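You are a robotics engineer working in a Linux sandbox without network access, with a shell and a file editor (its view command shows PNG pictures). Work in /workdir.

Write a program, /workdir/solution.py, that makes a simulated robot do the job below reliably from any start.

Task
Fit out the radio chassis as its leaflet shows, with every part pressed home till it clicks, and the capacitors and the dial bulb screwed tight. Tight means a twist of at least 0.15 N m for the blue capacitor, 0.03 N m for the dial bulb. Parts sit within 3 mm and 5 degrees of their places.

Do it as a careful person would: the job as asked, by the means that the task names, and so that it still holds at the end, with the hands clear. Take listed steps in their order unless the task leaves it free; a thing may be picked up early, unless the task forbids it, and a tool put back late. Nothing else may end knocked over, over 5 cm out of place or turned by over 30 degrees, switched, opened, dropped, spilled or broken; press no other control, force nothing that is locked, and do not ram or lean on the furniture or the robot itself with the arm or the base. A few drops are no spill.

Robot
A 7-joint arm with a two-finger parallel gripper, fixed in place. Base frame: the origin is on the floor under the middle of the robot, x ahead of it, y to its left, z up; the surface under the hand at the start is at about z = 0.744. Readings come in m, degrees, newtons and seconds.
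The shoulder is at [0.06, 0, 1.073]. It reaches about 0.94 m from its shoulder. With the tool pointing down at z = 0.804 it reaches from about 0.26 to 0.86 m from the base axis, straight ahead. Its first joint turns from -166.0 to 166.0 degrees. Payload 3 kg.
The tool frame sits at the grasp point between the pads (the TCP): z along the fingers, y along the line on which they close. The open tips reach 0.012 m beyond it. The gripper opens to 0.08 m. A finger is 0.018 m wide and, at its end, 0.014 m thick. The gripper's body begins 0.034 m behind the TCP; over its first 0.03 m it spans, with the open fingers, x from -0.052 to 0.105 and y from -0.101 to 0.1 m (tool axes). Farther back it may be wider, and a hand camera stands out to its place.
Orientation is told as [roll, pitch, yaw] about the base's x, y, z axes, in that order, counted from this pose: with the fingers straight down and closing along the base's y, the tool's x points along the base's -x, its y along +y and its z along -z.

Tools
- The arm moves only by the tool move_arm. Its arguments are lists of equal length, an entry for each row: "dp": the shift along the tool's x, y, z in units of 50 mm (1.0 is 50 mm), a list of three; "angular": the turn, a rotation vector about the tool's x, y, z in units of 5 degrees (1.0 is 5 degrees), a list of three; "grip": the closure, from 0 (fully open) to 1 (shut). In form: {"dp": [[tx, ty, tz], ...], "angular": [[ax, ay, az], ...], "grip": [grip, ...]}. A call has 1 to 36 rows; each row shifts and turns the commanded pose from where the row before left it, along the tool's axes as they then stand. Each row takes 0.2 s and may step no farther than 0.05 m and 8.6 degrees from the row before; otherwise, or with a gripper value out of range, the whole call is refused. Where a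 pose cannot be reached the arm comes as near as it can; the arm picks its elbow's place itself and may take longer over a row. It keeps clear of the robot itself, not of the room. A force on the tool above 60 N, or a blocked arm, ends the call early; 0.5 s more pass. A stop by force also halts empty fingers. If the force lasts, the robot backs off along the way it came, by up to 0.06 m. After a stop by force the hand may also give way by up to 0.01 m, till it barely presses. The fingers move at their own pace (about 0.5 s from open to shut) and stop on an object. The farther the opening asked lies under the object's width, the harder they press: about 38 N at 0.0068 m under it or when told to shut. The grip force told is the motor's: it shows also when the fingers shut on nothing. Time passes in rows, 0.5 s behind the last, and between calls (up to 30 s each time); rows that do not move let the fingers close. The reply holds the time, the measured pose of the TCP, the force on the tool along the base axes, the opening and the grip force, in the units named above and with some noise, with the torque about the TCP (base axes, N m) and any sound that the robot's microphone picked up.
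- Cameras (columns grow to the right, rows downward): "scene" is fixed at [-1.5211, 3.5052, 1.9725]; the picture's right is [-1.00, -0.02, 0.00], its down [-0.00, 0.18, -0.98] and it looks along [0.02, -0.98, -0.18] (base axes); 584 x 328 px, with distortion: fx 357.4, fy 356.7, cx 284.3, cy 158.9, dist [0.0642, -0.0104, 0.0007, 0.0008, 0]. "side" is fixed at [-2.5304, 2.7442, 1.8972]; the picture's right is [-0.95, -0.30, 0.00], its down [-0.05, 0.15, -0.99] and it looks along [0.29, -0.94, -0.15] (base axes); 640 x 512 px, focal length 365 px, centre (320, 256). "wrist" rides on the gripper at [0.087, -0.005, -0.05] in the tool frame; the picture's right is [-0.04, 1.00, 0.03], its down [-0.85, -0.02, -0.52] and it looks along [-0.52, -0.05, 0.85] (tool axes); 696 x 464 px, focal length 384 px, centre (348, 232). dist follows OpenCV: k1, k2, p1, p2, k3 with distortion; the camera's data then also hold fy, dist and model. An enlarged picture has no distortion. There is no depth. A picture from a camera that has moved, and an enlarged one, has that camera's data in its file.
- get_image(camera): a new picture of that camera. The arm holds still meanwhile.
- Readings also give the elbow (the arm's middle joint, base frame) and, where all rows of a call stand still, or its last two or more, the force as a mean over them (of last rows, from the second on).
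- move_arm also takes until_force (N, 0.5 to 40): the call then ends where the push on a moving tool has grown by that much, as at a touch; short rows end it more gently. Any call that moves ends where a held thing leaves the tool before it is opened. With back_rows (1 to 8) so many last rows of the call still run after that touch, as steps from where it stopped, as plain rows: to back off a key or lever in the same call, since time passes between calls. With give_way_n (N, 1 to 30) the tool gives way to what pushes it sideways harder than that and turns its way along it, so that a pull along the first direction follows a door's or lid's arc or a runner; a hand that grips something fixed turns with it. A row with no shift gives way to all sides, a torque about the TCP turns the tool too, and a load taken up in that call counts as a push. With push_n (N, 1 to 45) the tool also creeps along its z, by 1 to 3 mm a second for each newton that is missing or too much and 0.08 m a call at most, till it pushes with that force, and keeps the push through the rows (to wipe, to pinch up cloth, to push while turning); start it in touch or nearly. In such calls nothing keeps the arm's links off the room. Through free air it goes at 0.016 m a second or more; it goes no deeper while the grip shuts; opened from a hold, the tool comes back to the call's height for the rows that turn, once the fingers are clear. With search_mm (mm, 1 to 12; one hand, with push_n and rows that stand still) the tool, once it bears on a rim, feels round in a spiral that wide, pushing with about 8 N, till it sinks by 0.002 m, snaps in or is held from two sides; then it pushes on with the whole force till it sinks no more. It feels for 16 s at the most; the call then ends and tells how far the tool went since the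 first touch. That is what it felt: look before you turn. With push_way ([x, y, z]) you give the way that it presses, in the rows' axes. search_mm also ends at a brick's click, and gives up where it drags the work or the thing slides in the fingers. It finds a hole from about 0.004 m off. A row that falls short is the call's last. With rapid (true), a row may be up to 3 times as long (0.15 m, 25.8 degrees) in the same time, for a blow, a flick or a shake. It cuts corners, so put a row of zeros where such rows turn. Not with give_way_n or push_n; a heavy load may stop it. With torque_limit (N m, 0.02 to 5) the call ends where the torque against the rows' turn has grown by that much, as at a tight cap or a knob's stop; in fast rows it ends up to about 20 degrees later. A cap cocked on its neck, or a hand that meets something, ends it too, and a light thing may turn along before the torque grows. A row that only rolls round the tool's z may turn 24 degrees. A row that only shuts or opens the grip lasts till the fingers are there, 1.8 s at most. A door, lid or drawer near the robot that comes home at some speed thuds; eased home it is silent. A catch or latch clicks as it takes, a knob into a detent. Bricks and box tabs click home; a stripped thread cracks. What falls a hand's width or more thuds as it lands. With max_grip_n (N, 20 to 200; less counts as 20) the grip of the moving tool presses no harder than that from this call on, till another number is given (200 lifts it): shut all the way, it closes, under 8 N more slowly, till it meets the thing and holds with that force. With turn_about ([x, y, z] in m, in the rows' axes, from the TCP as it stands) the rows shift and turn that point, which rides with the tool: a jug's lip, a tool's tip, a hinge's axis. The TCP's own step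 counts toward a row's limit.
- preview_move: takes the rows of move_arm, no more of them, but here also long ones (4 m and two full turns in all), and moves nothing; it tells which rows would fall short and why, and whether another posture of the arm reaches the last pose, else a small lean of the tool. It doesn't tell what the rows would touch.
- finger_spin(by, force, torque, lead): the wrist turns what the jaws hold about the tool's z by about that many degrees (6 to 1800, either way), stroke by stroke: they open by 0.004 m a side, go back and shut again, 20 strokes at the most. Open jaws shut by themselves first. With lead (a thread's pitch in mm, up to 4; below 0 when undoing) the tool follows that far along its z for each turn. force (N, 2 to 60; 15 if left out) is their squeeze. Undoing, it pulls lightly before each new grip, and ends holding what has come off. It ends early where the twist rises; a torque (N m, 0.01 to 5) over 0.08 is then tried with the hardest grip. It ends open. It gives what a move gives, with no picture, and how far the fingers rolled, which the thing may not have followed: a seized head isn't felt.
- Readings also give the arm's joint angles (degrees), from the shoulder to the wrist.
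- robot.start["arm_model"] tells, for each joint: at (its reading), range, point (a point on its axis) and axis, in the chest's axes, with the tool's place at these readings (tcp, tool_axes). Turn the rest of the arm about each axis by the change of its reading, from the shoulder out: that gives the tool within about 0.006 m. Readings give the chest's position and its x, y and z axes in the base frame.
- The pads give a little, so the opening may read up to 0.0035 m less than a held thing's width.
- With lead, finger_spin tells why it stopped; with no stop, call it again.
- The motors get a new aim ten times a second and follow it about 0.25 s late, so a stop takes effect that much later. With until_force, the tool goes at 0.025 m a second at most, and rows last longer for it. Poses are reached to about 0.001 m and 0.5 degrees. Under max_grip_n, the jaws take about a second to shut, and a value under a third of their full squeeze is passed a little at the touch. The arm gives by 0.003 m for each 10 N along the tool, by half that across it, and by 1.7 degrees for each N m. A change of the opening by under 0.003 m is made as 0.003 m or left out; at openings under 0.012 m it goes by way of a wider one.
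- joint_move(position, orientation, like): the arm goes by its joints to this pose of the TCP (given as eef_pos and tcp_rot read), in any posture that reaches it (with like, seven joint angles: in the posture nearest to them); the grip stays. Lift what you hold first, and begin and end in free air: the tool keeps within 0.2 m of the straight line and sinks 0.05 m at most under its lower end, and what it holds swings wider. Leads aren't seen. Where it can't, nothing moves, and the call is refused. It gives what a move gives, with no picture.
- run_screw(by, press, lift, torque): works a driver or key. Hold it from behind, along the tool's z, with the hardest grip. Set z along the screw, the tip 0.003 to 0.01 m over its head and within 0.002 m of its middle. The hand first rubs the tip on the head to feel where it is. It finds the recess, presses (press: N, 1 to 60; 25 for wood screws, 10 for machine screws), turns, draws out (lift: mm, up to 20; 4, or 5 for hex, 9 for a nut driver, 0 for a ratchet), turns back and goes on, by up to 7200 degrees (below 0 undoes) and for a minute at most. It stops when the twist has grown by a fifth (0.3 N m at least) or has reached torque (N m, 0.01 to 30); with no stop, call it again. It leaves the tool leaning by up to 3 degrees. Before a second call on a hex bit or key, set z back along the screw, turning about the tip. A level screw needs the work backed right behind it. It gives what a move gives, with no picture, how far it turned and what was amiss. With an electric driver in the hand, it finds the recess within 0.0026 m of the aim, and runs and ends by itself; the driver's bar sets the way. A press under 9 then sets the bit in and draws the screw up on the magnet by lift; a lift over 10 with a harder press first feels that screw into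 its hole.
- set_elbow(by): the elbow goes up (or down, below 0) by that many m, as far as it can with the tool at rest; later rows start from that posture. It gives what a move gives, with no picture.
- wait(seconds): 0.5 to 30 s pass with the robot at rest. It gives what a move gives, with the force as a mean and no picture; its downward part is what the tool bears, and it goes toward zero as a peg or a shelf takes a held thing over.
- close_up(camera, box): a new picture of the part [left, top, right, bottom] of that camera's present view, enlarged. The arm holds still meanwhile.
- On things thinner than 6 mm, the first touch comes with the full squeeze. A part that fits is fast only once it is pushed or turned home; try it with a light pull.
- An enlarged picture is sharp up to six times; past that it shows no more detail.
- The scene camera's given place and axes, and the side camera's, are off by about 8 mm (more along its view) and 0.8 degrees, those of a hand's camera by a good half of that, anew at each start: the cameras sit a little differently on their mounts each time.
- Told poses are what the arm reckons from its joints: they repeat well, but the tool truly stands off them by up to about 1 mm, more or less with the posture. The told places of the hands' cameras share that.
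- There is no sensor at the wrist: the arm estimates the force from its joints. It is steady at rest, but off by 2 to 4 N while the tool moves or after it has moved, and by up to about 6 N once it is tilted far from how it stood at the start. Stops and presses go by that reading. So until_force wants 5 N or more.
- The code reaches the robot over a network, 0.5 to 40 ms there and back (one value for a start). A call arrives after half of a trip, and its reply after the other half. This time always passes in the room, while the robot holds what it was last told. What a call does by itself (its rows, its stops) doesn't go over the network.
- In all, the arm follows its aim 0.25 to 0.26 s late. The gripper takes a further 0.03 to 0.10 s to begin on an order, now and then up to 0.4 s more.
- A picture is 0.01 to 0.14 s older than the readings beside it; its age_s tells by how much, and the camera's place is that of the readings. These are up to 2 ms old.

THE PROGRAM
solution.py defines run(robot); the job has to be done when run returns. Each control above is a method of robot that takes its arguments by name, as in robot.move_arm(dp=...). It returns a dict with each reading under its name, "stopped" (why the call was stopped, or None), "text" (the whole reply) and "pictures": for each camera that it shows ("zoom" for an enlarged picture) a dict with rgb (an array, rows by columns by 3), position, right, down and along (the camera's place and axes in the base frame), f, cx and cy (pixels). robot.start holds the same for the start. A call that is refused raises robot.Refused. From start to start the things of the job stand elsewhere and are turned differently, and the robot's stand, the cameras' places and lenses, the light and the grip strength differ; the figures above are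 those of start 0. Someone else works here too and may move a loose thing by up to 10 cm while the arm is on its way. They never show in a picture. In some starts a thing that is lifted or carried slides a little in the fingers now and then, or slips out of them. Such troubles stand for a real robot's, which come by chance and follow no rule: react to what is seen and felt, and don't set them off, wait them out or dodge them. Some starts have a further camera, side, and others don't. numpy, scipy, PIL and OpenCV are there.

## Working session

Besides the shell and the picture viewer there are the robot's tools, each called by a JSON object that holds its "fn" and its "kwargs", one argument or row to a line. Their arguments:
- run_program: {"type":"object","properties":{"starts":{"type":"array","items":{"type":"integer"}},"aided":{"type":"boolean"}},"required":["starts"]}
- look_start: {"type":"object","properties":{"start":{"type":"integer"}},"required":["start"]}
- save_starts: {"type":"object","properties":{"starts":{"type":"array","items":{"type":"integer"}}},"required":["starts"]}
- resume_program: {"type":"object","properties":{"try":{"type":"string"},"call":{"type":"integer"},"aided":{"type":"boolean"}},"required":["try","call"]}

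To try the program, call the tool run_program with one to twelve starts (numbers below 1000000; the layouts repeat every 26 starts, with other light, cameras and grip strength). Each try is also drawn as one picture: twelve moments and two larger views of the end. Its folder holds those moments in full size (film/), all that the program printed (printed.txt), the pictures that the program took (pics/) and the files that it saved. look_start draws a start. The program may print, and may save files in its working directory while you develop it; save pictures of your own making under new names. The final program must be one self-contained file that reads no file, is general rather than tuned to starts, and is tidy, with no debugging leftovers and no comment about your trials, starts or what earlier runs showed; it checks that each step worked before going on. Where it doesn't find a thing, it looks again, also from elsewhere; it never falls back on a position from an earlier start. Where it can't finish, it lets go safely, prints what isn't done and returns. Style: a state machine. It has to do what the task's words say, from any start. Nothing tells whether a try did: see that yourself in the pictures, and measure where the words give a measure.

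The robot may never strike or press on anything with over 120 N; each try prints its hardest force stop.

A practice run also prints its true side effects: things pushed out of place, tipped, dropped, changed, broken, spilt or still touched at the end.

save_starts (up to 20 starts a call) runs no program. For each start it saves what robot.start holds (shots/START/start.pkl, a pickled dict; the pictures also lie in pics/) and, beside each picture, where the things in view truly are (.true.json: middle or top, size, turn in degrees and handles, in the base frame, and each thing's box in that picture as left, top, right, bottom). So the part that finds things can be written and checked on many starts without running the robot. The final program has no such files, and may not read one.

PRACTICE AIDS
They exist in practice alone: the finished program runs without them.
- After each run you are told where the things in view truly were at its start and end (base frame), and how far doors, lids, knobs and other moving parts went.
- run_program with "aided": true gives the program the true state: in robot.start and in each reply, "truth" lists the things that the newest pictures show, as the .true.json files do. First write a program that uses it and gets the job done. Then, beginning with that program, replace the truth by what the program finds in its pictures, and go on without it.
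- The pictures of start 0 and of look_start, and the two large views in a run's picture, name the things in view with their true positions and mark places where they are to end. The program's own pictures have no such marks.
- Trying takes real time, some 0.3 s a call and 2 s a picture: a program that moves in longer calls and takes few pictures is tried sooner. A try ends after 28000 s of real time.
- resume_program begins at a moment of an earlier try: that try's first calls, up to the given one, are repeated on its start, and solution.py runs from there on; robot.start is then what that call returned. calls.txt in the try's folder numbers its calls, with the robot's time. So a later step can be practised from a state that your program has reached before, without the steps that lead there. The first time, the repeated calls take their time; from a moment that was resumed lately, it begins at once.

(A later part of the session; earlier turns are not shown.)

```bash
cd /workdir; ls src; wc -l src/*; cat dev/build.sh; df -h /workdir | tail -1
```

```text
00_head.py
10_view.py
20_chassis.py
25_room.py
30_parts.py
40_scene.py
42_search.py
50_arm.py
60_plan.py
70_bench.py
80_job.py
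    97 src/00_head.py
   147 src/10_view.py
    88 src/20_chassis.py
   120 src/25_room.py
   236 src/30_parts.py
    81 src/40_scene.py
   192 src/42_search.py
   356 src/50_arm.py
   242 src/60_plan.py
   280 src/70_bench.py
   455 src/80_job.py
  2294 total
#!/bin/bash
# usage: build.sh [extra files]; writes dev/lib.py and solution.py
cd /workdir; python3 - "$@" <<'P'
import glob,sys
s='\n\n\n'.join(open(f).read().strip('\n') for f in sorted(glob.glob('src/*.py')))+'\n'
open('dev/lib.py','w').write(s)
if sys.argv[1:]!=['-']: open('solution.py','w').write(s+''.join('\n\n'+open(f).read() for f in sys.argv[1:]))
P
/dev/vda        252G   14G   68G  18% /
```

```bash
cd /workdir && cp -r src data/src_047 && dev/build.sh && wc solution.py && awk 'length>120' solution.py | wc -l && cat src/00_head.py src/80_job.py | head -330
```

```text
  2314  13602 114919 solution.py
0
"""Fits out the radio chassis as its leaflet shows."""
import re
from collections import Counter
from copy import copy
from dataclasses import dataclass, replace
from enum import Enum, auto
from functools import cache
from itertools import cycle, islice, permutations, product

import cv2
import numpy as np
from scipy import fft, ndimage
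from scipy.spatial.transform import Rotation, Slerp


# ---------------------------------------------------------------- geometry

MM = 0.001
UP = np.array([0.0, 0.0, 1.0])
TOOL_DOWN = np.diag([-1.0, 1.0, -1.0])
SHOULDER = np.array([0.06, 0.0, 1.073])
ROUGH_TABLE_Z = 0.744


def unit(v):
    return v / np.maximum(np.linalg.norm(v, axis=-1, keepdims=True), 1e-12)


def turn(axis, degrees):
    """Rotation matrix (or a stack of them) about 'x', 'y' or 'z'."""
    vector = np.radians(degrees)[..., None] * np.eye(3)["xyz".index(axis)]
    return Rotation.from_rotvec(vector).as_matrix()


def spin(vector):
    return Rotation.from_rotvec(vector).as_matrix()


def heading(degrees):
    a = np.radians(degrees)
    return np.stack([np.cos(a), np.sin(a), 0 * a], -1)


def azimuth(v):
    return np.degrees(np.arctan2(v[..., 1], v[..., 0]))


def angle_between(a, b):
    return np.degrees(np.arccos(np.clip(np.sum(unit(a) * unit(b), -1), -1, 1)))


def flat_distance(a, b):
    return np.linalg.norm((a - b)[..., :2], axis=-1)


def corner_distance(a, b):
    """Signed distance from a square corner, given the distances beyond its two sides."""
    return np.hypot(np.maximum(a, 0), np.maximum(b, 0)) + np.minimum(np.maximum(a, b), 0)


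class Grid:
    """A raster on a plane: columns run along axes[:, 0], rows along axes[:, 1]."""

    def __init__(self, origin, axes, x_range, y_range, step):
        self.axes, self.step = axes, step
        self.corner = origin + axes[:, :2] @ [x_range[0], y_range[0]]
        self.shape = tuple(int(round((r[1] - r[0]) / step)) + 1 for r in (y_range, x_range))

    def point(self, row, col):
        return self.corner + self.step * (np.multiply.outer(col, self.axes[:, 0])
                                          + np.multiply.outer(row, self.axes[:, 1]))

    def points(self):
        return self.point(*np.indices(self.shape))

    def cell(self, points):
        local = (points - self.corner) @ self.axes[:, :2] / self.step
        return local[..., 1], local[..., 0]

    def window(self, middle, half):
        """The slices and the grid of the cells around a point."""
        first, last = (np.clip(np.round(np.array(self.cell(middle)) + side * half / self.step).astype(int),
                               0, np.array(self.shape) - 1) for side in (-1, 1))
        y_range, x_range = np.transpose([first, last]) * self.step
        return tuple(map(slice, first, last + 1)), Grid(self.corner, self.axes, x_range, y_range, self.step)


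def robust_fit(misses, start, tolerances):
    """Minimises the rows of misses(x), playing down outliers, with a unit pull of x toward zero."""
    x = np.array(start, float)
    for tolerance in tolerances:
        base = misses(x)
        weight = np.broadcast_to(1 / (1 + (base ** 2).sum(1, keepdims=True) / tolerance ** 2), base.shape)
        slope = np.stack([(misses(x + 1e-3 * e) - base).ravel() / 1e-3 for e in np.eye(len(x))], 1)
        weighted = slope.T * weight.ravel()
        x -= np.linalg.solve(weighted @ slope + np.eye(len(x)), weighted @ base.ravel() + x)
    return x
# ---------------------------------------------------------------- the job

THREAD_PITCH = 1.5
LEAST_TURN = 450  # degrees; a thread that binds sooner is crossed
FIRST_TOUCH = {"dial bulb": 4.1, "fuse": 4.5, "aerial rod": 4.5, "capacitor": 4.8, "glass valve": 6.5, "coil": 4,
               "screening can": 11, **dict.fromkeys(PRINTED_VALVES, 6.5)}  # mm short of the seat
PUSHES = (10, 18, 26, 34, 41, MOST_PUSH, 51)
MATCHED = ("screening can",)  # these look alike, but each clicks in one of their seats only
STEADY = CLIPPED + ("coil", "screening can")  # these rest in their seats even before they click
AWKWARD = 16  # the cost of a grasp that may well fail
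MOST_EFFORT = 150


class State(Enum):
    OVERLOOK = auto()
    SURVEY = auto()
    READ = auto()
    CHOOSE = auto()
    SEARCH = auto()
    INSPECT = auto()
    MAKE_ROOM = auto()
    PICK = auto()
    SET_DOWN = auto()
    INSERT = auto()
    PRESS = auto()
    TAMP = auto()
    SCREW = auto()
    CHECK = auto()
    REVIEW = auto()
    RECOVER = auto()
    RETAKE = auto()
    FINISH = auto()
    DONE = auto()


EFFORTS = {State.OVERLOOK: 15, State.SURVEY: 25, State.READ: 10, State.MAKE_ROOM: 10, State.RETAKE: 5, State.SEARCH: 3}


def cost_of(move):
    return move.cost if move else 99


def aim(pose, held, goal):
    """The pose nearest to the given one that has the held part at the goal."""
    axis = pose.axes @ held.axis
    axes = spin(np.cross(axis, goal.axis) * np.sign(axis @ goal.axis)) @ pose.axes
    return Pose(goal.centre - axes @ held.centre, axes)


class Job:
    """The state machine; each state is the method of its name, which returns the next state."""

    def __init__(self, robot):
        self.arm = Arm(robot)
        self.bench = Bench(self.arm)
        self.swings = cycle((0, 35, -35))
        self.leaflet_read = self.reviewed = False
        self.part = self.grasp = None  # the part to be taken next, and how
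        self.held = None  # the part in the hand, in the tool's axes
        self.fumbles = 0  # setbacks since it was taken
        self.seating = None  # how the hand is to bring it home
        self.silent_tries = 0  # pressings since the last click
        self.turned = 0  # degrees by which it has been screwed in
        self.failed_grasps, self.used_spots = [], []

    def run(self):
        state = State.OVERLOOK
        while state is not State.DONE:
            seat = self.seat
            if seat:
                seat.effort += EFFORTS.get(state, 1)
                state = State.FINISH if seat.effort > MOST_EFFORT else state
            else:
                state = State.FINISH if self.reviewed else State.REVIEW
            try:
                state = getattr(self, state.name.lower())()
            except (Setback, ValueError, IndexError, cv2.error) as setback:  # errors arise if pictures show too little
                print(f"{state.name.lower()}: {setback}")
                state = State.DONE if state is State.FINISH else State.RECOVER
        left = [seat.name for seat in self.bench.seats if not seat.done]
        print("Not fitted: " + ", ".join(left) if left else "All parts are fitted.")

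    @property
    def seat(self):
        return next((seat for seat in self.bench.seats if not seat.done), None)

    # ---- looking

    def overlook(self):
        self.bench.overlook(next(self.swings))
        return State.SURVEY

    def survey(self):
        self.bench.survey()
        return State.CHOOSE

    def read(self):
        self.leaflet_read = self.bench.read_leaflet()
        if not self.leaflet_read:
            raise Setback("no leaflet shows the chassis")
        return State.CHOOSE

    def inspect(self):
        self.bench.inspect(self.part)
        return State.CHOOSE

    def search(self):
        self.bench.search(self.bench.leads.pop())
        return State.CHOOSE

    def choose(self):
        bench, self.seating = self.bench, None
        if not bench.kinds:
            return State.SURVEY if bench.chassis else State.OVERLOOK
        if not self.leaflet_read:
            return State.READ
        if not bench.missing():
            bench.leads.clear()
        if bench.leads:
            return State.SEARCH
        parts = self.hemmed_in() or [part for part in bench.loose if part.kind.name == self.seat.name]
        if not parts:
            return State.SURVEY
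        self.part, self.grasp = self.easiest(parts)
        if not self.grasp:
            self.part, self.grasp = self.easiest([self.part] + self.in_the_way(parts))
        if self.part not in bench.just_seen:
            return State.INSPECT
        if cost_of(self.grasp) > AWKWARD and self.room_helps():
            return State.MAKE_ROOM
        if not self.grasp:
            bench.just_seen = []
            self.seat.effort += 20
            raise Setback(f"the hand does not get at the {self.part.kind.name}")
        return State.PICK

    def easiest(self, parts):
        """The part that is the easiest to take, and its grasp."""
        grasps = [(part, plan_grasp(self.arm, self.bench.scene, part, self.failed_grasps, self.seating_cost))
                  for part in parts]
        return min(grasps, key=lambda pair: cost_of(pair[1]) - 2 * (pair[0] in self.bench.just_seen))

    def seating_for(self, held, width, leeway):
        bench = self.bench
        seated = bench.seated(bench.free_seats(held.kind.name)[0])
        return plan_seating(self.arm, bench.scene, held, width, seated, bench.blindness, leeway)

    def seating_cost(self, held, width):
        with_ease = self.seating_for(held, width, 0)
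        if with_ease:
            return min(0.3 * with_ease.cost, 3)
        return 5.5 if self.seating_for(held, width, 0.7 * LEEWAY) else np.inf

    def in_the_way(self, parts):
        """The loose parts without which the hand would get at one of these."""
        return [other for part, other in product(parts, self.bench.loose)
                if other is not part and flat_distance(other.centre, part.centre) < 0.13
                and plan_grasp(self.arm, self.bench.scene.without(other), part)]

    def hemmed_in(self):
        """The loose parts that lie on the chassis, or would be hard to get at once the next seat is filled."""
        seat, now, parts = self.seat, self.bench.scene, []
        seated = self.bench.seated(seat)
        for part in self.bench.loose:
            if (np.abs(self.bench.chassis.design(part.centre)[:2]) < PLATE_HALF).all():
                parts.append(part)
            elif not seat.cleared and flat_distance(part.centre, seated.centre) < 0.2:
                later = cost_of(plan_grasp(self.arm, now.plus(seated), part))
                if later > 12 and later > cost_of(plan_grasp(self.arm, now, part)) + 1:
                    parts.append(part)
        seat.cleared = not parts
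        return parts

    def room_helps(self):
        """Whether the part would be easier to take with the chassis drawn away from it."""
        arm, bench, shift = self.arm, self.bench, self.bench.shift_away(self.part)
        if np.linalg.norm(shift) < 0.01 or not plan_drawing(arm, bench.scene, bench.chassis, shift):
            return False
        then = plan_grasp(arm, bench.after_drawing(shift).scene, self.part, self.failed_grasps)
        return cost_of(then) < cost_of(self.grasp) - 3

    # ---- handling

    def make_room(self):
        """Draws the chassis a little away from the part."""
        arm, bench = self.arm, self.bench
        bench.refind_chassis()
        scene, shift = bench.scene, bench.shift_away(self.part)
        hold = plan_drawing(arm, scene, bench.chassis, shift)
        if not hold:
            raise Setback("there is no hold on the chassis")
        arm.opening = hold.opening
        arm.swing_over(hold.pose.shifted(0.04 * UP), scene)
        arm.come_down(hold.pose, scene)
        arm.set_opening(0)
        arm.follow(hold.pose.shifted(shift), 0.012, until_force=30)
        shift = (arm.pose.position - hold.pose.position) * [1, 1, 0]
        bench.chassis, bench.drawn = bench.after_drawing(shift).chassis, bench.drawn + shift
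        self.let_go(hold.opening)
        bench.refind_chassis()
        return State.INSPECT

    def pick(self):
        arm, bench, part, grasp, scene = self.arm, self.bench, self.part, self.grasp, self.bench.scene
        bench.just_seen = []
        self.failed_grasps.append((part, grasp.pose))
        hover = grasp.pose.shifted(0.04 * way_out(grasp.pose.axes))
        arm.opening = grasp.opening
        arm.swing_over(hover, scene)
        arm.come_down(hover, scene)
        if bench.doubts(part) < 2 and not bench.shows_loose(bench.camera.shoot(), part):
            self.failed_grasps.pop()
            return self.doubt("it is not seen between the fingers")
        arm.come_down(grasp.pose, scene)
        arm.set_opening(0)
        least, most = sorted((grasp.width, 2 * part.kind.radius))
        if not 0.5 * least < arm.width < most + 3 * MM:
            arm.set_opening(grasp.opening)
            arm.feel(hover, 0.025, 15)
            return self.doubt("the fingers have not shut on it")
        held = arm.pose.to_tool(part)
        if arm.width < 2 * part.kind.radius + 2 * MM:
            held = replace(held, centre=held.centre * [1, 0, 1], axis=unit(held.axis * [1, 0, 1]))
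        bench.loose.remove(part)
        self.held, self.fumbles = held, 0
        arm.glide(hover, 0.05)
        self.failed_grasps.pop()
        return self.with_held()

    def doubt(self, reason):
        """Looks for the part again: nearby and on the whole table by turns."""
        print(f"{self.part.kind.name}: {reason}")
        self.bench.doubted.append(self.part)
```

```bash
cd /workdir && cat src/00_head.py src/80_job.py | tail -n +331
```

```text
        return State.INSPECT if self.bench.doubts(self.part) % 2 else State.SURVEY

    def with_held(self):
        name = self.held.kind.name
        ready = self.grasp.use == FIT and name == self.seat.name and self.fumbles < 2 * len(self.bench.free_seats(name))
        return State.INSERT if ready else State.SET_DOWN

    def look_at_held(self):
        """A view from here, with the held part masked, and how far that part has slid in the fingers."""
        view, pose = self.bench.camera.shoot(), self.arm.pose
        if self.arm.empty:
            raise Setback("the part has left the fingers")
        expected = pose.to_world(self.held)
        seen = fit_held(view, pose, expected, self.bench.scene.hidden)
        self.held = pose.to_tool(seen)
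        view.mask(seen.skin())
        return view, apart(seen, expected)

    def let_go(self, opening):
        arm, self.held = self.arm, None
        arm.relax()
        arm.set_opening(opening)
        away = arm.pose.shifted(0.045 * way_out(arm.pose.axes))
        arm.follow(away, 0.07)
        if arm.stopped:  # the robot may take the release for a slip
            arm.feel(away, 0.025, 15)

    def set_down(self):
        arm, bench, scene = self.arm, self.bench, self.bench.scene
        spots = free_spots(scene, (arm.pose.position + bench.seated(self.seat).centre) / 2, self.used_spots)
        for _ in range(3):
            can_stand = self.held.axis[2] < -0.5 and self.held.kind.name not in CLIPPED
            move = (can_stand and plan_setting_down(arm, scene, self.held, True, *spots)
                    or plan_setting_down(arm, scene, self.held, False, *spots))
            if not move:
                raise Setback("there is no place to set the part down")
            goal = move.pose.to_world(self.held)
            arm.swing_over(move.pose, scene, self.held)
            if goal.axis[2] < 0.7 or self.look_at_held()[1] < 4 * MM:
                break
        if goal.axis[2] > 0.7 or self.fumbles:
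            self.used_spots.append(goal.centre)
        pose = aim(move.pose, self.held, goal)
        arm.come_down(pose.shifted(16 * MM * UP), scene, self.held)
        arm.feel(pose.shifted(-4 * MM * UP), 0.008)
        self.part = replace(goal, score=1.0)
        bench.loose.append(self.part)
        self.let_go(move.opening)
        return State.INSPECT

    def insert(self):
        arm, bench, seat = self.arm, self.bench, self.seat
        arm.clicked, self.turned = False, 0
        for attempt in range(4):
            seated = bench.seated(seat)
            self.seating = self.seating_for(self.held, arm.width, 0.85 * LEEWAY)
            if not self.seating:
                return State.SET_DOWN
            arm.swing_over(self.seating.pose.shifted(0.04 * UP), bench.scene, self.held)
            view, slid = self.look_at_held()
            if not bench.track_chassis([view]) and attempt == 0:
                bench.refind_chassis(self.held)
            elif slid + apart(seated, bench.seated(seat)) < 5 * MM:
                break
        touch = FIRST_TOUCH[seat.name] * MM
        pose = aim(self.seating.pose, self.held, bench.seated(seat))
        arm.glide(Pose(np.append(pose.position[:2], arm.pose.position[2]), pose.axes), 0.03)
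        arm.come_down(pose.shifted(UP * (touch + 12 * MM)), bench.scene, self.held)
        bench.track_chassis([self.look_at_held()[0]])
        pose = self.seating.pose = aim(self.seating.pose, self.held, bench.seated(seat))
        arm.glide(pose.shifted(UP * (touch + 8 * MM)), 0.02)
        arm.feel(pose.shifted(-2 * MM * UP), 0.007)
        for help_in in ({}, {"search_mm": 3}):
            if self.short_of_seat() > touch + 1.5 * MM and not arm.clicked:
                arm.push(10, **help_in)
        if self.short_of_seat() > touch + 3 * MM and not arm.clicked:
            raise Setback("the part has not entered its seat")
        return State.SCREW if seat.name in TIGHTENING else State.PRESS

    def short_of_seat(self):
        return self.arm.pose.position[2] - self.seating.pose.position[2]

    def most_push(self):
        """A part that rests too high or too low to be in its own seat gets light pushes; the hardest comes last."""
        matched = self.held and self.seat.name in MATCHED
        rounds = (self.silent_tries + 1) / (len(self.bench.free_seats(self.seat.name)) if matched else 1)
        if matched and self.short_of_seat() > 1.9 * MM:
            return PUSHES[1]
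        if matched and self.short_of_seat() < 0 and rounds < 1:
            return PUSHES[2]
        return PUSHES[-1] if rounds > 2 else MOST_PUSH

    def push_till_click(self, travel):
        """Pushes harder and harder, unless the hand goes aside or sinks too far; tells whether it sank so far."""
        arm, start, sunk = self.arm, self.arm.pose.position, False
        for force in PUSHES:
            if arm.clicked or sunk or force > self.most_push() or flat_distance(arm.pose.position, start) > 3.5 * MM:
                break
            arm.push(force)
            sunk = start[2] - arm.pose.position[2] > travel
        arm.relax()
        self.silent_tries = 0 if arm.clicked else self.silent_tries + 1
        return sunk

    def press(self):
        sunk = self.push_till_click(self.short_of_seat() + 4 * MM)
        if not (self.arm.clicked or self.seat.name in (STEADY if sunk else CLIPPED)):
            raise Setback("the part does not click")
        self.let_go(self.seating.opening)
        return State.CHECK if self.arm.clicked else State.TAMP

    def tamp(self):
        """Presses with the shut fingertips on a part that slid in the grip or sprang loose, or else takes it back."""
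        arm, seating = self.arm, self.seating
        arm.set_opening(0)
        if arm.feel(seating.pose, 0.008):
            self.push_till_click(10 * MM)
        arm.glide(seating.pose.shifted(0.045 * UP), 0.05)
        arm.set_opening(seating.opening)
        if arm.clicked:
            return State.CHECK
        self.grip_in_seat()
        raise Setback("the part does not click")

    def grip_in_seat(self):
        self.arm.feel(self.seating.pose, 0.015)
        self.arm.set_opening(0)
        self.held = self.seating.pose.to_tool(self.bench.seated(self.seat))
        if self.arm.empty:
            raise Setback("the part is not felt in its seat")

    def screw(self):
        """Turns the part till it is tight and a further try moves it no more; failing that, turns it out again."""
        arm, (squeeze, twist) = self.arm, TIGHTENING[self.seat.name]
        arm.relax()
        for by, firmness in ((1400, 1), (600, 1), (200, 1), (200, 2), (200, 2)):
            arm.call("finger_spin", by=by, lead=THREAD_PITCH, force=firmness * squeeze, torque=twist)
            self.turned += arm.rolled
            if "twist" in arm.stopped and arm.rolled < 30:
                if self.turned < LEAST_TURN:
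                    break
                self.let_go(self.seating.opening)
                return State.CHECK
        arm.call("finger_spin", by=-min(self.turned + LEAST_TURN, 1800), lead=-THREAD_PITCH, force=40)
        arm.set_opening(0)
        raise Setback("the part does not screw home")

    def check(self):
        view = self.bench.camera.shoot()
        if self.seat.name not in TIGHTENING and not self.arm.clicked:
            return State.TAMP
        if not self.bench.confirm(self.seat, [view]):
            raise Setback("the part is not seen in its seat")
        self.used_spots = []
        return State.CHOOSE

    def review(self):
        """Looks whether all parts still sit in their seats, but for those that the cans hide."""
        bench, self.reviewed = self.bench, True
        middle = bench.chassis.world(UP * PLATE_TOP)
        views = bench.views_around(middle, 0.32, 0.08, azimuth(middle) + np.array([60, 300, 180]))
        for seat in bench.seats:
            if seat.name != "glass valve" and views:
                bench.confirm(seat, views)
        return State.CHOOSE

    def recover(self):
        """Backs off, and goes on with the part if the hand still has it; one that withstands a pull is in its seat."""
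        arm, bench = self.arm, self.bench
        self.fumbles += 1
        arm.relax()
        if self.held:
            arm.rest(2)
            if arm.empty:
                self.held = None
                bench.leads.append(arm.pose.position)
        if self.held and self.fumbles > 7:
            self.put_down_here()
        elif bench.table and bench.scene.height(arm.pose.position) < 0.16:
            if arm.feel(arm.pose.shifted(0.03 * way_out(arm.pose.axes)), 0.02, 15) and self.held:
                bench.leads.append(arm.pose.position)
                self.let_go(arm.width + 2 * SLACKS[1])
                arm.clicked = self.seat.name not in TIGHTENING
        arm.unwind()
        if not self.held:
            return State.RETAKE if self.seating else State.CHOOSE
        bench.put_off(self.seat)
        return self.with_held()

    def retake(self):
        """Looks whether the part has stayed in its seat without the fingers, and goes on with it there."""
        arm, bench, seat = self.arm, self.bench, self.seat
        seating, self.seating = self.seating, None
        views = bench.seat_views(seat)
        if arm.clicked:
            bench.confirm(seat, views)
        elif any(bench.shows_seated(views, seat, CLEAR, short * MM) for short in (0, FIRST_TOUCH[seat.name])):
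            arm.opening, self.seating = seating.opening, seating
            arm.swing_over(seating.pose.shifted(0.06 * UP), bench.scene.plus(bench.seated(seat)))
            self.grip_in_seat()
            return State.SCREW if seat.name in TIGHTENING else State.PRESS
        return State.CHOOSE

    def put_down_here(self):
        arm = self.arm
        arm.feel(arm.pose.shifted(-UP * self.bench.scene.height(arm.pose.position)), 0.02)
        self.bench.leads.append(arm.pose.position)
        self.let_go(arm.width + 0.01)

    def finish(self):
        arm = self.arm
        if self.held:
            try:
                self.set_down()
            except Setback:
                self.put_down_here()
        arm.glide(arm.pose.shifted(UP * max(ROUGH_TABLE_Z + 0.3 - arm.pose.position[2], 0.01)), 0.1)
        return State.DONE


def run(robot):
    Job(robot).run()
```

```bash
cd /workdir && cat src/50_arm.py
```

```text
# ---------------------------------------------------------------- the arm

FULL_OPENING = 0.08
TIP, HALF_FINGER = 0.0129, 0.009
FINGER_BOXES = [((-9, 9), (0, 26), (-5, 12.9)), ((-10.5, 10.5), (0, 26), (-34, -12))]
BODY_BOXES = [((-22, 22), (-101, 101), (-60, -34)), ((-32, 32), (-102, 102), (-100, -60)),
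              ((-52, -22), (-20, 20), (-82, -46)),  # the plug behind
              ((32, 98), (-20, 20), (-85, -51)), ((98, 110), (-20, 20), (-85, -68)),  # the camera
              ((-45, 70), (-70, 45), (-140, -104))]  # the flange
EASY_JOINTS = np.radians([(-120, 120), (-50, 92), (-1, 1), (42, 165), (-125, 125), (5, 165), (-200, 110)])
LEEWAY = np.array([7, 7, 7, 16, 7, 25, 7])  # degrees by which the joints may pass those ranges if need be
GIVE = 0.4 * MM  # for each newton of a push
MOST_PUSH = 45


@dataclass
class Pose:
    """Place and axes (as columns) of the tool, or a stack of them."""
    position: np.ndarray
    axes: np.ndarray

    def __getitem__(self, index):
        return Pose(self.position[index], self.axes[index])

    def __len__(self):
        return len(self.position)

    def shifted(self, by):
        position = self.position + by
        return Pose(position, np.broadcast_to(self.axes, position.shape + (3,)))

    def world(self, points):
        return points @ np.swapaxes(self.axes, -1, -2) + self.position[..., None, :]

    def to_world(self, part):
        return replace(part, centre=self.position + self.axes @ part.centre, axis=self.axes @ part.axis)

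    def to_tool(self, part):
        return replace(part, centre=(part.centre - self.position) @ self.axes, axis=part.axis @ self.axes)


def join(poses):
    return Pose(np.concatenate([p.position.reshape(-1, 3) for p in poses]),
                np.concatenate([p.axes.reshape(-1, 3, 3) for p in poses]))


def box_skins(boxes, step):
    """Points (m) on the sides and the far end of boxes given in mm."""
    skins = []
    for box in boxes:
        points = np.array(list(product(*(np.linspace(*r, int(np.ceil(np.ptp(r) / step)) + 1) for r in box))))
        x, y, z = points.T
        skins.append(points[np.isin(x, box[0]) | np.isin(y, box[1]) | (z == box[2][1])])
    return np.concatenate(skins) * MM


FINGER, BODY, ROUGH_BODY = box_skins(FINGER_BOXES, 7.5), box_skins(BODY_BOXES, 14), box_skins(BODY_BOXES, 34)
FINGER[:, 1] *= np.interp(FINGER[:, 2], (-0.02, TIP), (1, 14 / 26))  # a finger tapers toward its tip


def fingers(opening):
    """Points on both fingers in the tool's axes, for one opening or for each of many."""
    one = FINGER + np.multiply.outer(opening, [[0, 0.5, 0]])
    return np.concatenate([one, one * [1, -1, 1]], -2)


class ArmModel:
    """The arm's kinematics, for many postures at once. Postures are planned with the elbow up."""
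    BALL_RADII = np.array([0.06, 0.055, 0.055, 0.055, 0.052, 0.05, 0.05, 0.05])

    def __init__(self, start):
        model, chest = start["arm_model"], np.array(start["chest position"])
        self.zero = np.radians(model["at"])
        self.pivots, self.axes = np.array(model["point"]) + chest, unit(np.array(model["axis"]))
        self.tool = Pose(np.array(model["tcp"]) + chest, np.array(model["tool_axes"]).T)
        self.crosses = np.cross(np.eye(3), self.axes[:, None])

    def forward(self, joints):
        """The tool's poses, and a point and a direction for each joint's axis."""
        rotation, shift, pivots, axes = np.tile(np.eye(3), (len(joints), 1, 1)), 0, [], []
        angles = (joints - self.zero).T[..., None, None]
        for angle, pivot, axis, cross in zip(angles, self.pivots, self.axes, self.crosses):
            pivots.append(rotation @ pivot + shift)
            axes.append(rotation @ axis)
            rotation = rotation @ (np.eye(3) + np.sin(angle) * cross + (1 - np.cos(angle)) * (cross @ cross))
            shift = pivots[-1] - rotation @ pivot
        tool = Pose(rotation @ self.tool.position + shift, rotation @ self.tool.axes)
        return tool, np.stack(pivots, 1), np.stack(axes, 1)

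    def solve(self, poses, joints, rounds=14):
        """Postures near the given ones for the poses, and whether they reach them."""
        free = np.arange(7) != 2
        for _ in range(rounds):
            tool, pivots, axes = self.forward(joints)
            miss = np.hstack([poses.position - tool.position, 0.15 * np.cross(tool.axes, poses.axes, axis=1).sum(2)])
            slopes = np.concatenate([np.cross(axes, tool.position[:, None] - pivots), 0.3 * axes], 2) * free[:, None]
            damped = np.swapaxes(slopes, 1, 2) @ slopes + 1e-4 * np.eye(6)
            step = (slopes @ np.linalg.solve(damped, miss[..., None]))[..., 0]
            joints = joints + step / np.maximum(1, np.abs(step).max(1, keepdims=True) / 0.5)
            joints[:, 3] = np.clip(joints[:, 3], 0.55, 3.2)
        return joints, np.linalg.norm(miss, axis=1) < MM

    def first_guess(self, poses):
        """A posture that has the poses' orientations and is bent toward them."""
        joints = np.tile([0.0, 0.5, 0.0, 1.7, 0.0, 0.0, 0.0], (len(poses), 1))
        joints[:, 0] = np.radians(azimuth(poses.position - 0.2 * poses.axes[..., 2] - SHOULDER))
        tool, _, axes = self.forward(joints)
        wrist = np.stack([np.cross(axes[:, 5], axes[:, 4]), axes[:, 5], axes[:, 4]], 2)
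        m = np.swapaxes(wrist, 1, 2) @ poses.axes @ np.swapaxes(tool.axes, 1, 2) @ wrist
        joints[:, 4] = np.arctan2(m[:, 1, 2], np.maximum(m[:, 0, 2], 0.3))
        joints[:, 5] = np.maximum(np.arccos(np.clip(m[:, 2, 2], -1, 1)), 0.5)
        joints[:, 6] = np.arctan2(m[:, 1, 0] - m[:, 0, 1], m[:, 0, 0] + m[:, 1, 1]) - joints[:, 4]
        return joints

    def postures(self, poses, leeway=0.0):
        """A posture for each pose and how strained it is; the strain is infinite where none is found."""
        joints, reached = self.solve(poses, self.first_guess(poses))
        middle, half = EASY_JOINTS.mean(1), np.ptp(EASY_JOINTS, axis=1) / 2
        off = (joints - middle + np.pi) % (2 * np.pi) - np.pi
        beyond = np.degrees(np.abs(off) - half)
        beyond[:, 6] += 4 * np.maximum(beyond[:, 3], 0)  # a tightly folded arm swings aside, which rolls the last joint
        beyond = np.maximum(beyond, 0)
        return middle + off, np.where(reached & (beyond <= leeway).all(1), ((off / half) ** 6 + beyond).sum(1), np.inf)

    def clearance(self, joints, scene):
        """How far the forearm and the wrist stay from the scene."""
        _, pivots, axes = self.forward(joints)
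        elbow, wrist, last, side = pivots[:, 3], pivots[:, 5], pivots[:, 6], axes[:, 5]
        knuckle = last + axes[:, 6] * ((wrist - last) * axes[:, 6]).sum(1, keepdims=True)
        balls = [(elbow + wrist) / 2, wrist - 0.1 * axes[:, 4] + 0.06 * side, wrist, wrist + 0.04 * side,
                 wrist + 0.082 * side, knuckle - 0.04 * axes[:, 6], knuckle, knuckle + 0.06 * axes[:, 6]]
        return (scene.clearance(np.stack(balls, 1), 0.12) - self.BALL_RADII).min(1)


def to_column(points):
    """How far points stay from the robot's own column."""
    return flat_distance(points, SHOULDER) - 0.14


class Setback(Exception):
    """A step has not worked; the program looks again and starts it anew."""


class Arm:
    """Moves the tool and keeps the newest readings."""

    def __init__(self, robot):
        self.robot, self.model = robot, ArmModel(robot.start)
        self.opening, self.clicked = FULL_OPENING, False
        self.note(robot.start)

    def note(self, reply):
        axes = Rotation.from_euler("xyz", reply["tcp_rot"], degrees=True).as_matrix() @ TOOL_DOWN
        self.pose = Pose(np.array(reply["eef_pos"], float), axes)
        self.joints = np.radians(reply["joint angles"])
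        self.width, self.force = reply["grip_width"], np.array(reply["ft_force"], float)
        self.stopped, self.rolled = reply.get("stopped") or "", reply.get("fingers rolled", 0)
        self.listen(reply)

    def listen(self, reply):
        """A part snaps as it comes home, and pops if it springs loose again."""
        for sound in re.findall("snap|click|pop", " ".join(re.findall("heard.*", reply.get("text", "")))):
            self.clicked = sound != "pop"

    @property
    def empty(self):
        return self.width < 4 * MM

    def call(self, control, **arguments):
        try:
            self.note(getattr(self.robot, control)(**arguments))
        except self.robot.Refused as refusal:
            raise Setback(f"{control} was refused: {refusal}") from refusal

    def rows(self, shifts, turns, **options):
        closure = float(np.clip(1 - self.opening / FULL_OPENING, 0, 1))
        self.call("move_arm", dp=(shifts / 0.05).tolist(), angular=(np.degrees(turns) / 5).tolist(),
                  grip=[closure] * len(shifts), **options)

    def rest(self, rows=1, **options):
        self.rows(np.zeros((rows, 3)), np.zeros((rows, 3)), **options)

    def set_opening(self, opening):
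        self.opening = min(opening, FULL_OPENING)
        self.rest(2)

    def follow(self, way, speed, **options):
        """Goes through the poses at about that speed (m/s), gently at both ends, unless something stops it."""
        way = join([self.pose, way])
        turns = Rotation.from_matrix(way.axes)
        legs = np.maximum(np.linalg.norm(np.diff(way.position, axis=0), axis=1) / (0.2 * speed),
                          (turns[:-1].inv() * turns[1:]).magnitude() / np.radians(min(8, 60 * speed)))
        run = np.append(0, np.cumsum(legs + 1e-6))
        ramp = 1 + int(speed / 0.08)
        count = int(np.ceil(run[-1])) + ramp - 1
        pace = np.minimum(np.minimum(np.arange(count), np.arange(count)[::-1]) + 1, ramp)
        at = np.append(0, np.cumsum(pace)) / pace.sum() * run[-1]
        places, turns = np.stack([np.interp(at, run, c) for c in way.position.T], 1), Slerp(run, turns)(at)
        shifts, twists = turns[:-1].inv().apply(np.diff(places, axis=0)), (turns[:-1].inv() * turns[1:]).as_rotvec()
        for first in range(0, count, 36):
            if first and (self.stopped or self.miss(Pose(places[first], turns[first].as_matrix())) > 8 * MM):
                break
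            self.rows(shifts[first:first + 36], twists[first:first + 36], **options)

    def miss(self, pose):
        """How far the tool is from the pose, counting a degree as a millimetre."""
        angle = Rotation.from_matrix(self.pose.axes.T @ pose.axes).magnitude()
        return max(np.linalg.norm(self.pose.position - pose.position), np.degrees(angle) * MM)

    def raise_elbow(self):
        joints, strain = self.model.postures(join([self.pose]), LEEWAY)
        planned, present = self.model.forward(np.vstack([joints, self.joints]))[1][:, 3, 2]
        if np.isfinite(strain[0]) and planned > present + 0.015:
            self.call("set_elbow", by=float(planned - present))

    def unwind(self):
        """If the shoulder has turned far aside, draws the tool up and in, where the elbow can be raised again."""
        bearing = azimuth(self.pose.position - SHOULDER)
        if abs(np.degrees(self.joints[0]) - bearing) > 70:
            for place in (np.append(self.pose.position[:2], SHOULDER[2]), SHOULDER + 0.38 * heading(bearing)):
                self.follow(Pose(place, self.pose.axes), 0.1)
            self.raise_elbow()

    def plan_way(self, goal, joints, scene, load):
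        """A way that rises, swings over by the joints and ends above the goal, keeping the load's points clear."""
        share = np.linspace(0, 1, 31)[:, None]
        postures = self.joints + share * (joints - self.joints)
        swing = self.model.forward(postures)[0]
        swing = swing.shifted((1 - share) * (self.pose.position - swing.position[0])
                              + share * (goal.position - swing.position[-1]))
        lowest = scene.height(swing.world(load)).min(1)
        between = np.interp(share[:, 0], (0, 1), lowest[[0, -1]])
        home = scene.table.frame.world([0, 450, 0])
        inward = unit((home - swing.position) * [1, 1, 0]) * np.minimum(1, 5 * np.minimum(share, 1 - share))
        best, best_lack = None, np.inf
        for level, pull in sorted(product((0.06, 0.09, 0.12, 0.15, 0.18, 0.24, 0.32), (0, 0.04, 0.1, 0.18)), key=sum):
            way = swing.shifted(np.outer(np.maximum(between, level) - lowest, UP) + pull * inward)
            points = way.world(load)
            bent, reached = self.model.solve(way, postures, 6)
            around = np.minimum(scene.to_walls(points), to_column(points)).min(1)
            gaps = [scene.to_solids(points, 0.03).min(1) - 0.02, around - min(0.025, *around[[0, -1]]) + MM,
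                    self.model.clearance(bent, scene) - 0.015, np.where(reached, 0, -0.008)]
            lack = -np.min(gaps)
            if lack < best_lack - MM:
                best, best_lack = way, lack
            if lack <= 0:
                break
        if best_lack > 0.012:
            raise Setback("no clear way leads there")
        return best

    def glide(self, way, speed):
        """A move through free air, which nothing should stop."""
        self.follow(way, speed)
        if self.stopped:
            raise Setback(self.stopped)

    def feel(self, way, speed, force=7):
        """A move that ends at a touch; tells whether it did."""
        self.follow(way, speed, until_force=force)
        if self.stopped and "force" not in self.stopped:
            raise Setback(self.stopped)
        return bool(self.stopped)

    def push_way(self):
        """Downward and a little aside, because the loaded arm yields outward and along the tool."""
        return unit(-UP + (0.25 * self.pose.axes[:, 2] - 0.14 * heading(azimuth(self.pose.position))) * [1, 1, 0])

    def push(self, force, **options):
        way = self.push_way() @ self.pose.axes
        self.rest(4, push_n=min(force, MOST_PUSH), push_way=way.tolist(), **options)
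        if force > MOST_PUSH and not (self.clicked or self.stopped):
            self.rows(np.outer([0.5, 0.5, 0, 0], way) * (force - MOST_PUSH) * GIVE, np.zeros((4, 3)))

    def relax(self):
        """Takes off what is left of a push."""
        if self.force[2] > 5:
            self.feel(self.pose.shifted(-GIVE * self.force[2] * self.push_way()), 0.02)

    def load(self, held):
        """Points on the hand and on what it holds, in the tool's axes."""
        hand = np.vstack([ROUGH_BODY, fingers(max(self.opening, self.width))])
        return np.vstack([hand, held.skin()[::7]]) if held else hand

    def come_down(self, goal, scene, held=None):
        """Goes straight to the goal, and feels its way wherever anything is near."""
        way = goal.shifted(np.linspace(1, 0, 25)[:, None] * (self.pose.position - goal.position))
        free = np.logical_and.accumulate(scene.clearance(way.world(self.load(held)), 0.02).min(1) > 0.015).sum()
        if free > 3:
            self.glide(way[free - 1], 0.1)
        if free < len(way) and self.feel(goal, 0.02) and self.miss(goal) > 1.2 * MM:
            raise Setback("the hand met something")
        self.confirm(goal)

    def confirm(self, pose):
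        if self.miss(pose) > 8 * MM:
            raise Setback("the arm fell short")

    def swing_over(self, goal, scene, held=None):
        """Brings the tool, with the part that it may hold, to a clear place straight above the goal."""
        joints, strain = self.model.postures(join([goal]), LEEWAY)
        if np.isinf(strain[0]):
            raise Setback("the place is out of reach")
        way, speed = self.plan_way(goal, joints[0], scene, self.load(held)), 0.13 if held else 0.2
        if self.miss(way[0]) > 5 * MM:
            self.glide(way[0], speed)
        if self.miss(way[-1]) > 2 * MM or self.miss(way[15]) > 2 * MM:
            self.glide(way, speed)
        self.raise_elbow()
        self.confirm(way[-1])


class Camera:
    """The camera on the hand."""

    def __init__(self, arm):
        self.arm, self.mount_error = arm, np.zeros(6)
        view = self.view(arm.robot.start["pictures"]["wrist"])
        self.mount = Pose((view.eye - arm.pose.position) @ arm.pose.axes,
                          Rotation.from_matrix(arm.pose.axes.T @ view.axes).as_matrix())

    def view(self, picture):
        return View(picture, self.arm.pose, self.arm.width, self.mount_error)

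    def shoot(self):
        self.arm.call("wait", seconds=0.5)
        reply = self.arm.robot.get_image(camera="wrist")
        self.arm.listen(reply)
        return self.view(reply["pictures"]["wrist"])

    def aimed(self, eyes, target, rolls, pitches):
        """Poses that show the target that many degrees above the middle, the picture's foot toward the roll."""
        along = unit(target - eyes)
        right = unit(np.cross(heading(rolls), along))
        axes = np.stack([right, np.cross(along, right), along], -1) @ turn("x", -pitches) @ self.mount.axes.T
        return Pose(eyes - axes @ self.mount.position, axes)

    def look(self, scene, target, offset, rolls=range(0, 360, 15), held=None):
        """A view of the target from as near that offset as the arm gets with ease; a list of one or none."""
        options = product((0, 0.02, 0.05, 0.09, 0.15, 0.24), (0, 0.05, 0.11), rolls, (3, 15))
        pull, lift, roll, pitch = np.array(list(options)).T
        inward = unit((scene.table.frame.world([0, 450, 0]) - target - offset) * [1, 1, 0])
        poses = self.aimed(target + offset + np.outer(pull, inward) + np.outer(lift, UP), target, roll, pitch)
        joints, strain = self.arm.model.postures(poses)
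        points = poses.world(self.arm.load(held))
        gap = np.minimum.reduce([scene.clearance(points), to_column(points), scene.height(points) - 0.07]).min(1)
        gap = np.minimum(gap, self.arm.model.clearance(joints, scene))
        cost = strain + 30 * (pull + lift) + 0.6 * np.linalg.norm(joints - self.arm.joints, axis=1) + 0.01 * pitch
        cost[gap < 0.03] = np.inf
        if np.isinf(cost.min()):
            return []
        pose = poses[np.argmin(cost)]
        self.arm.swing_over(pose, scene, held)
        if self.arm.miss(pose) > 0.01:
            self.arm.glide(pose, 0.15)
        return [self.shoot()]
```

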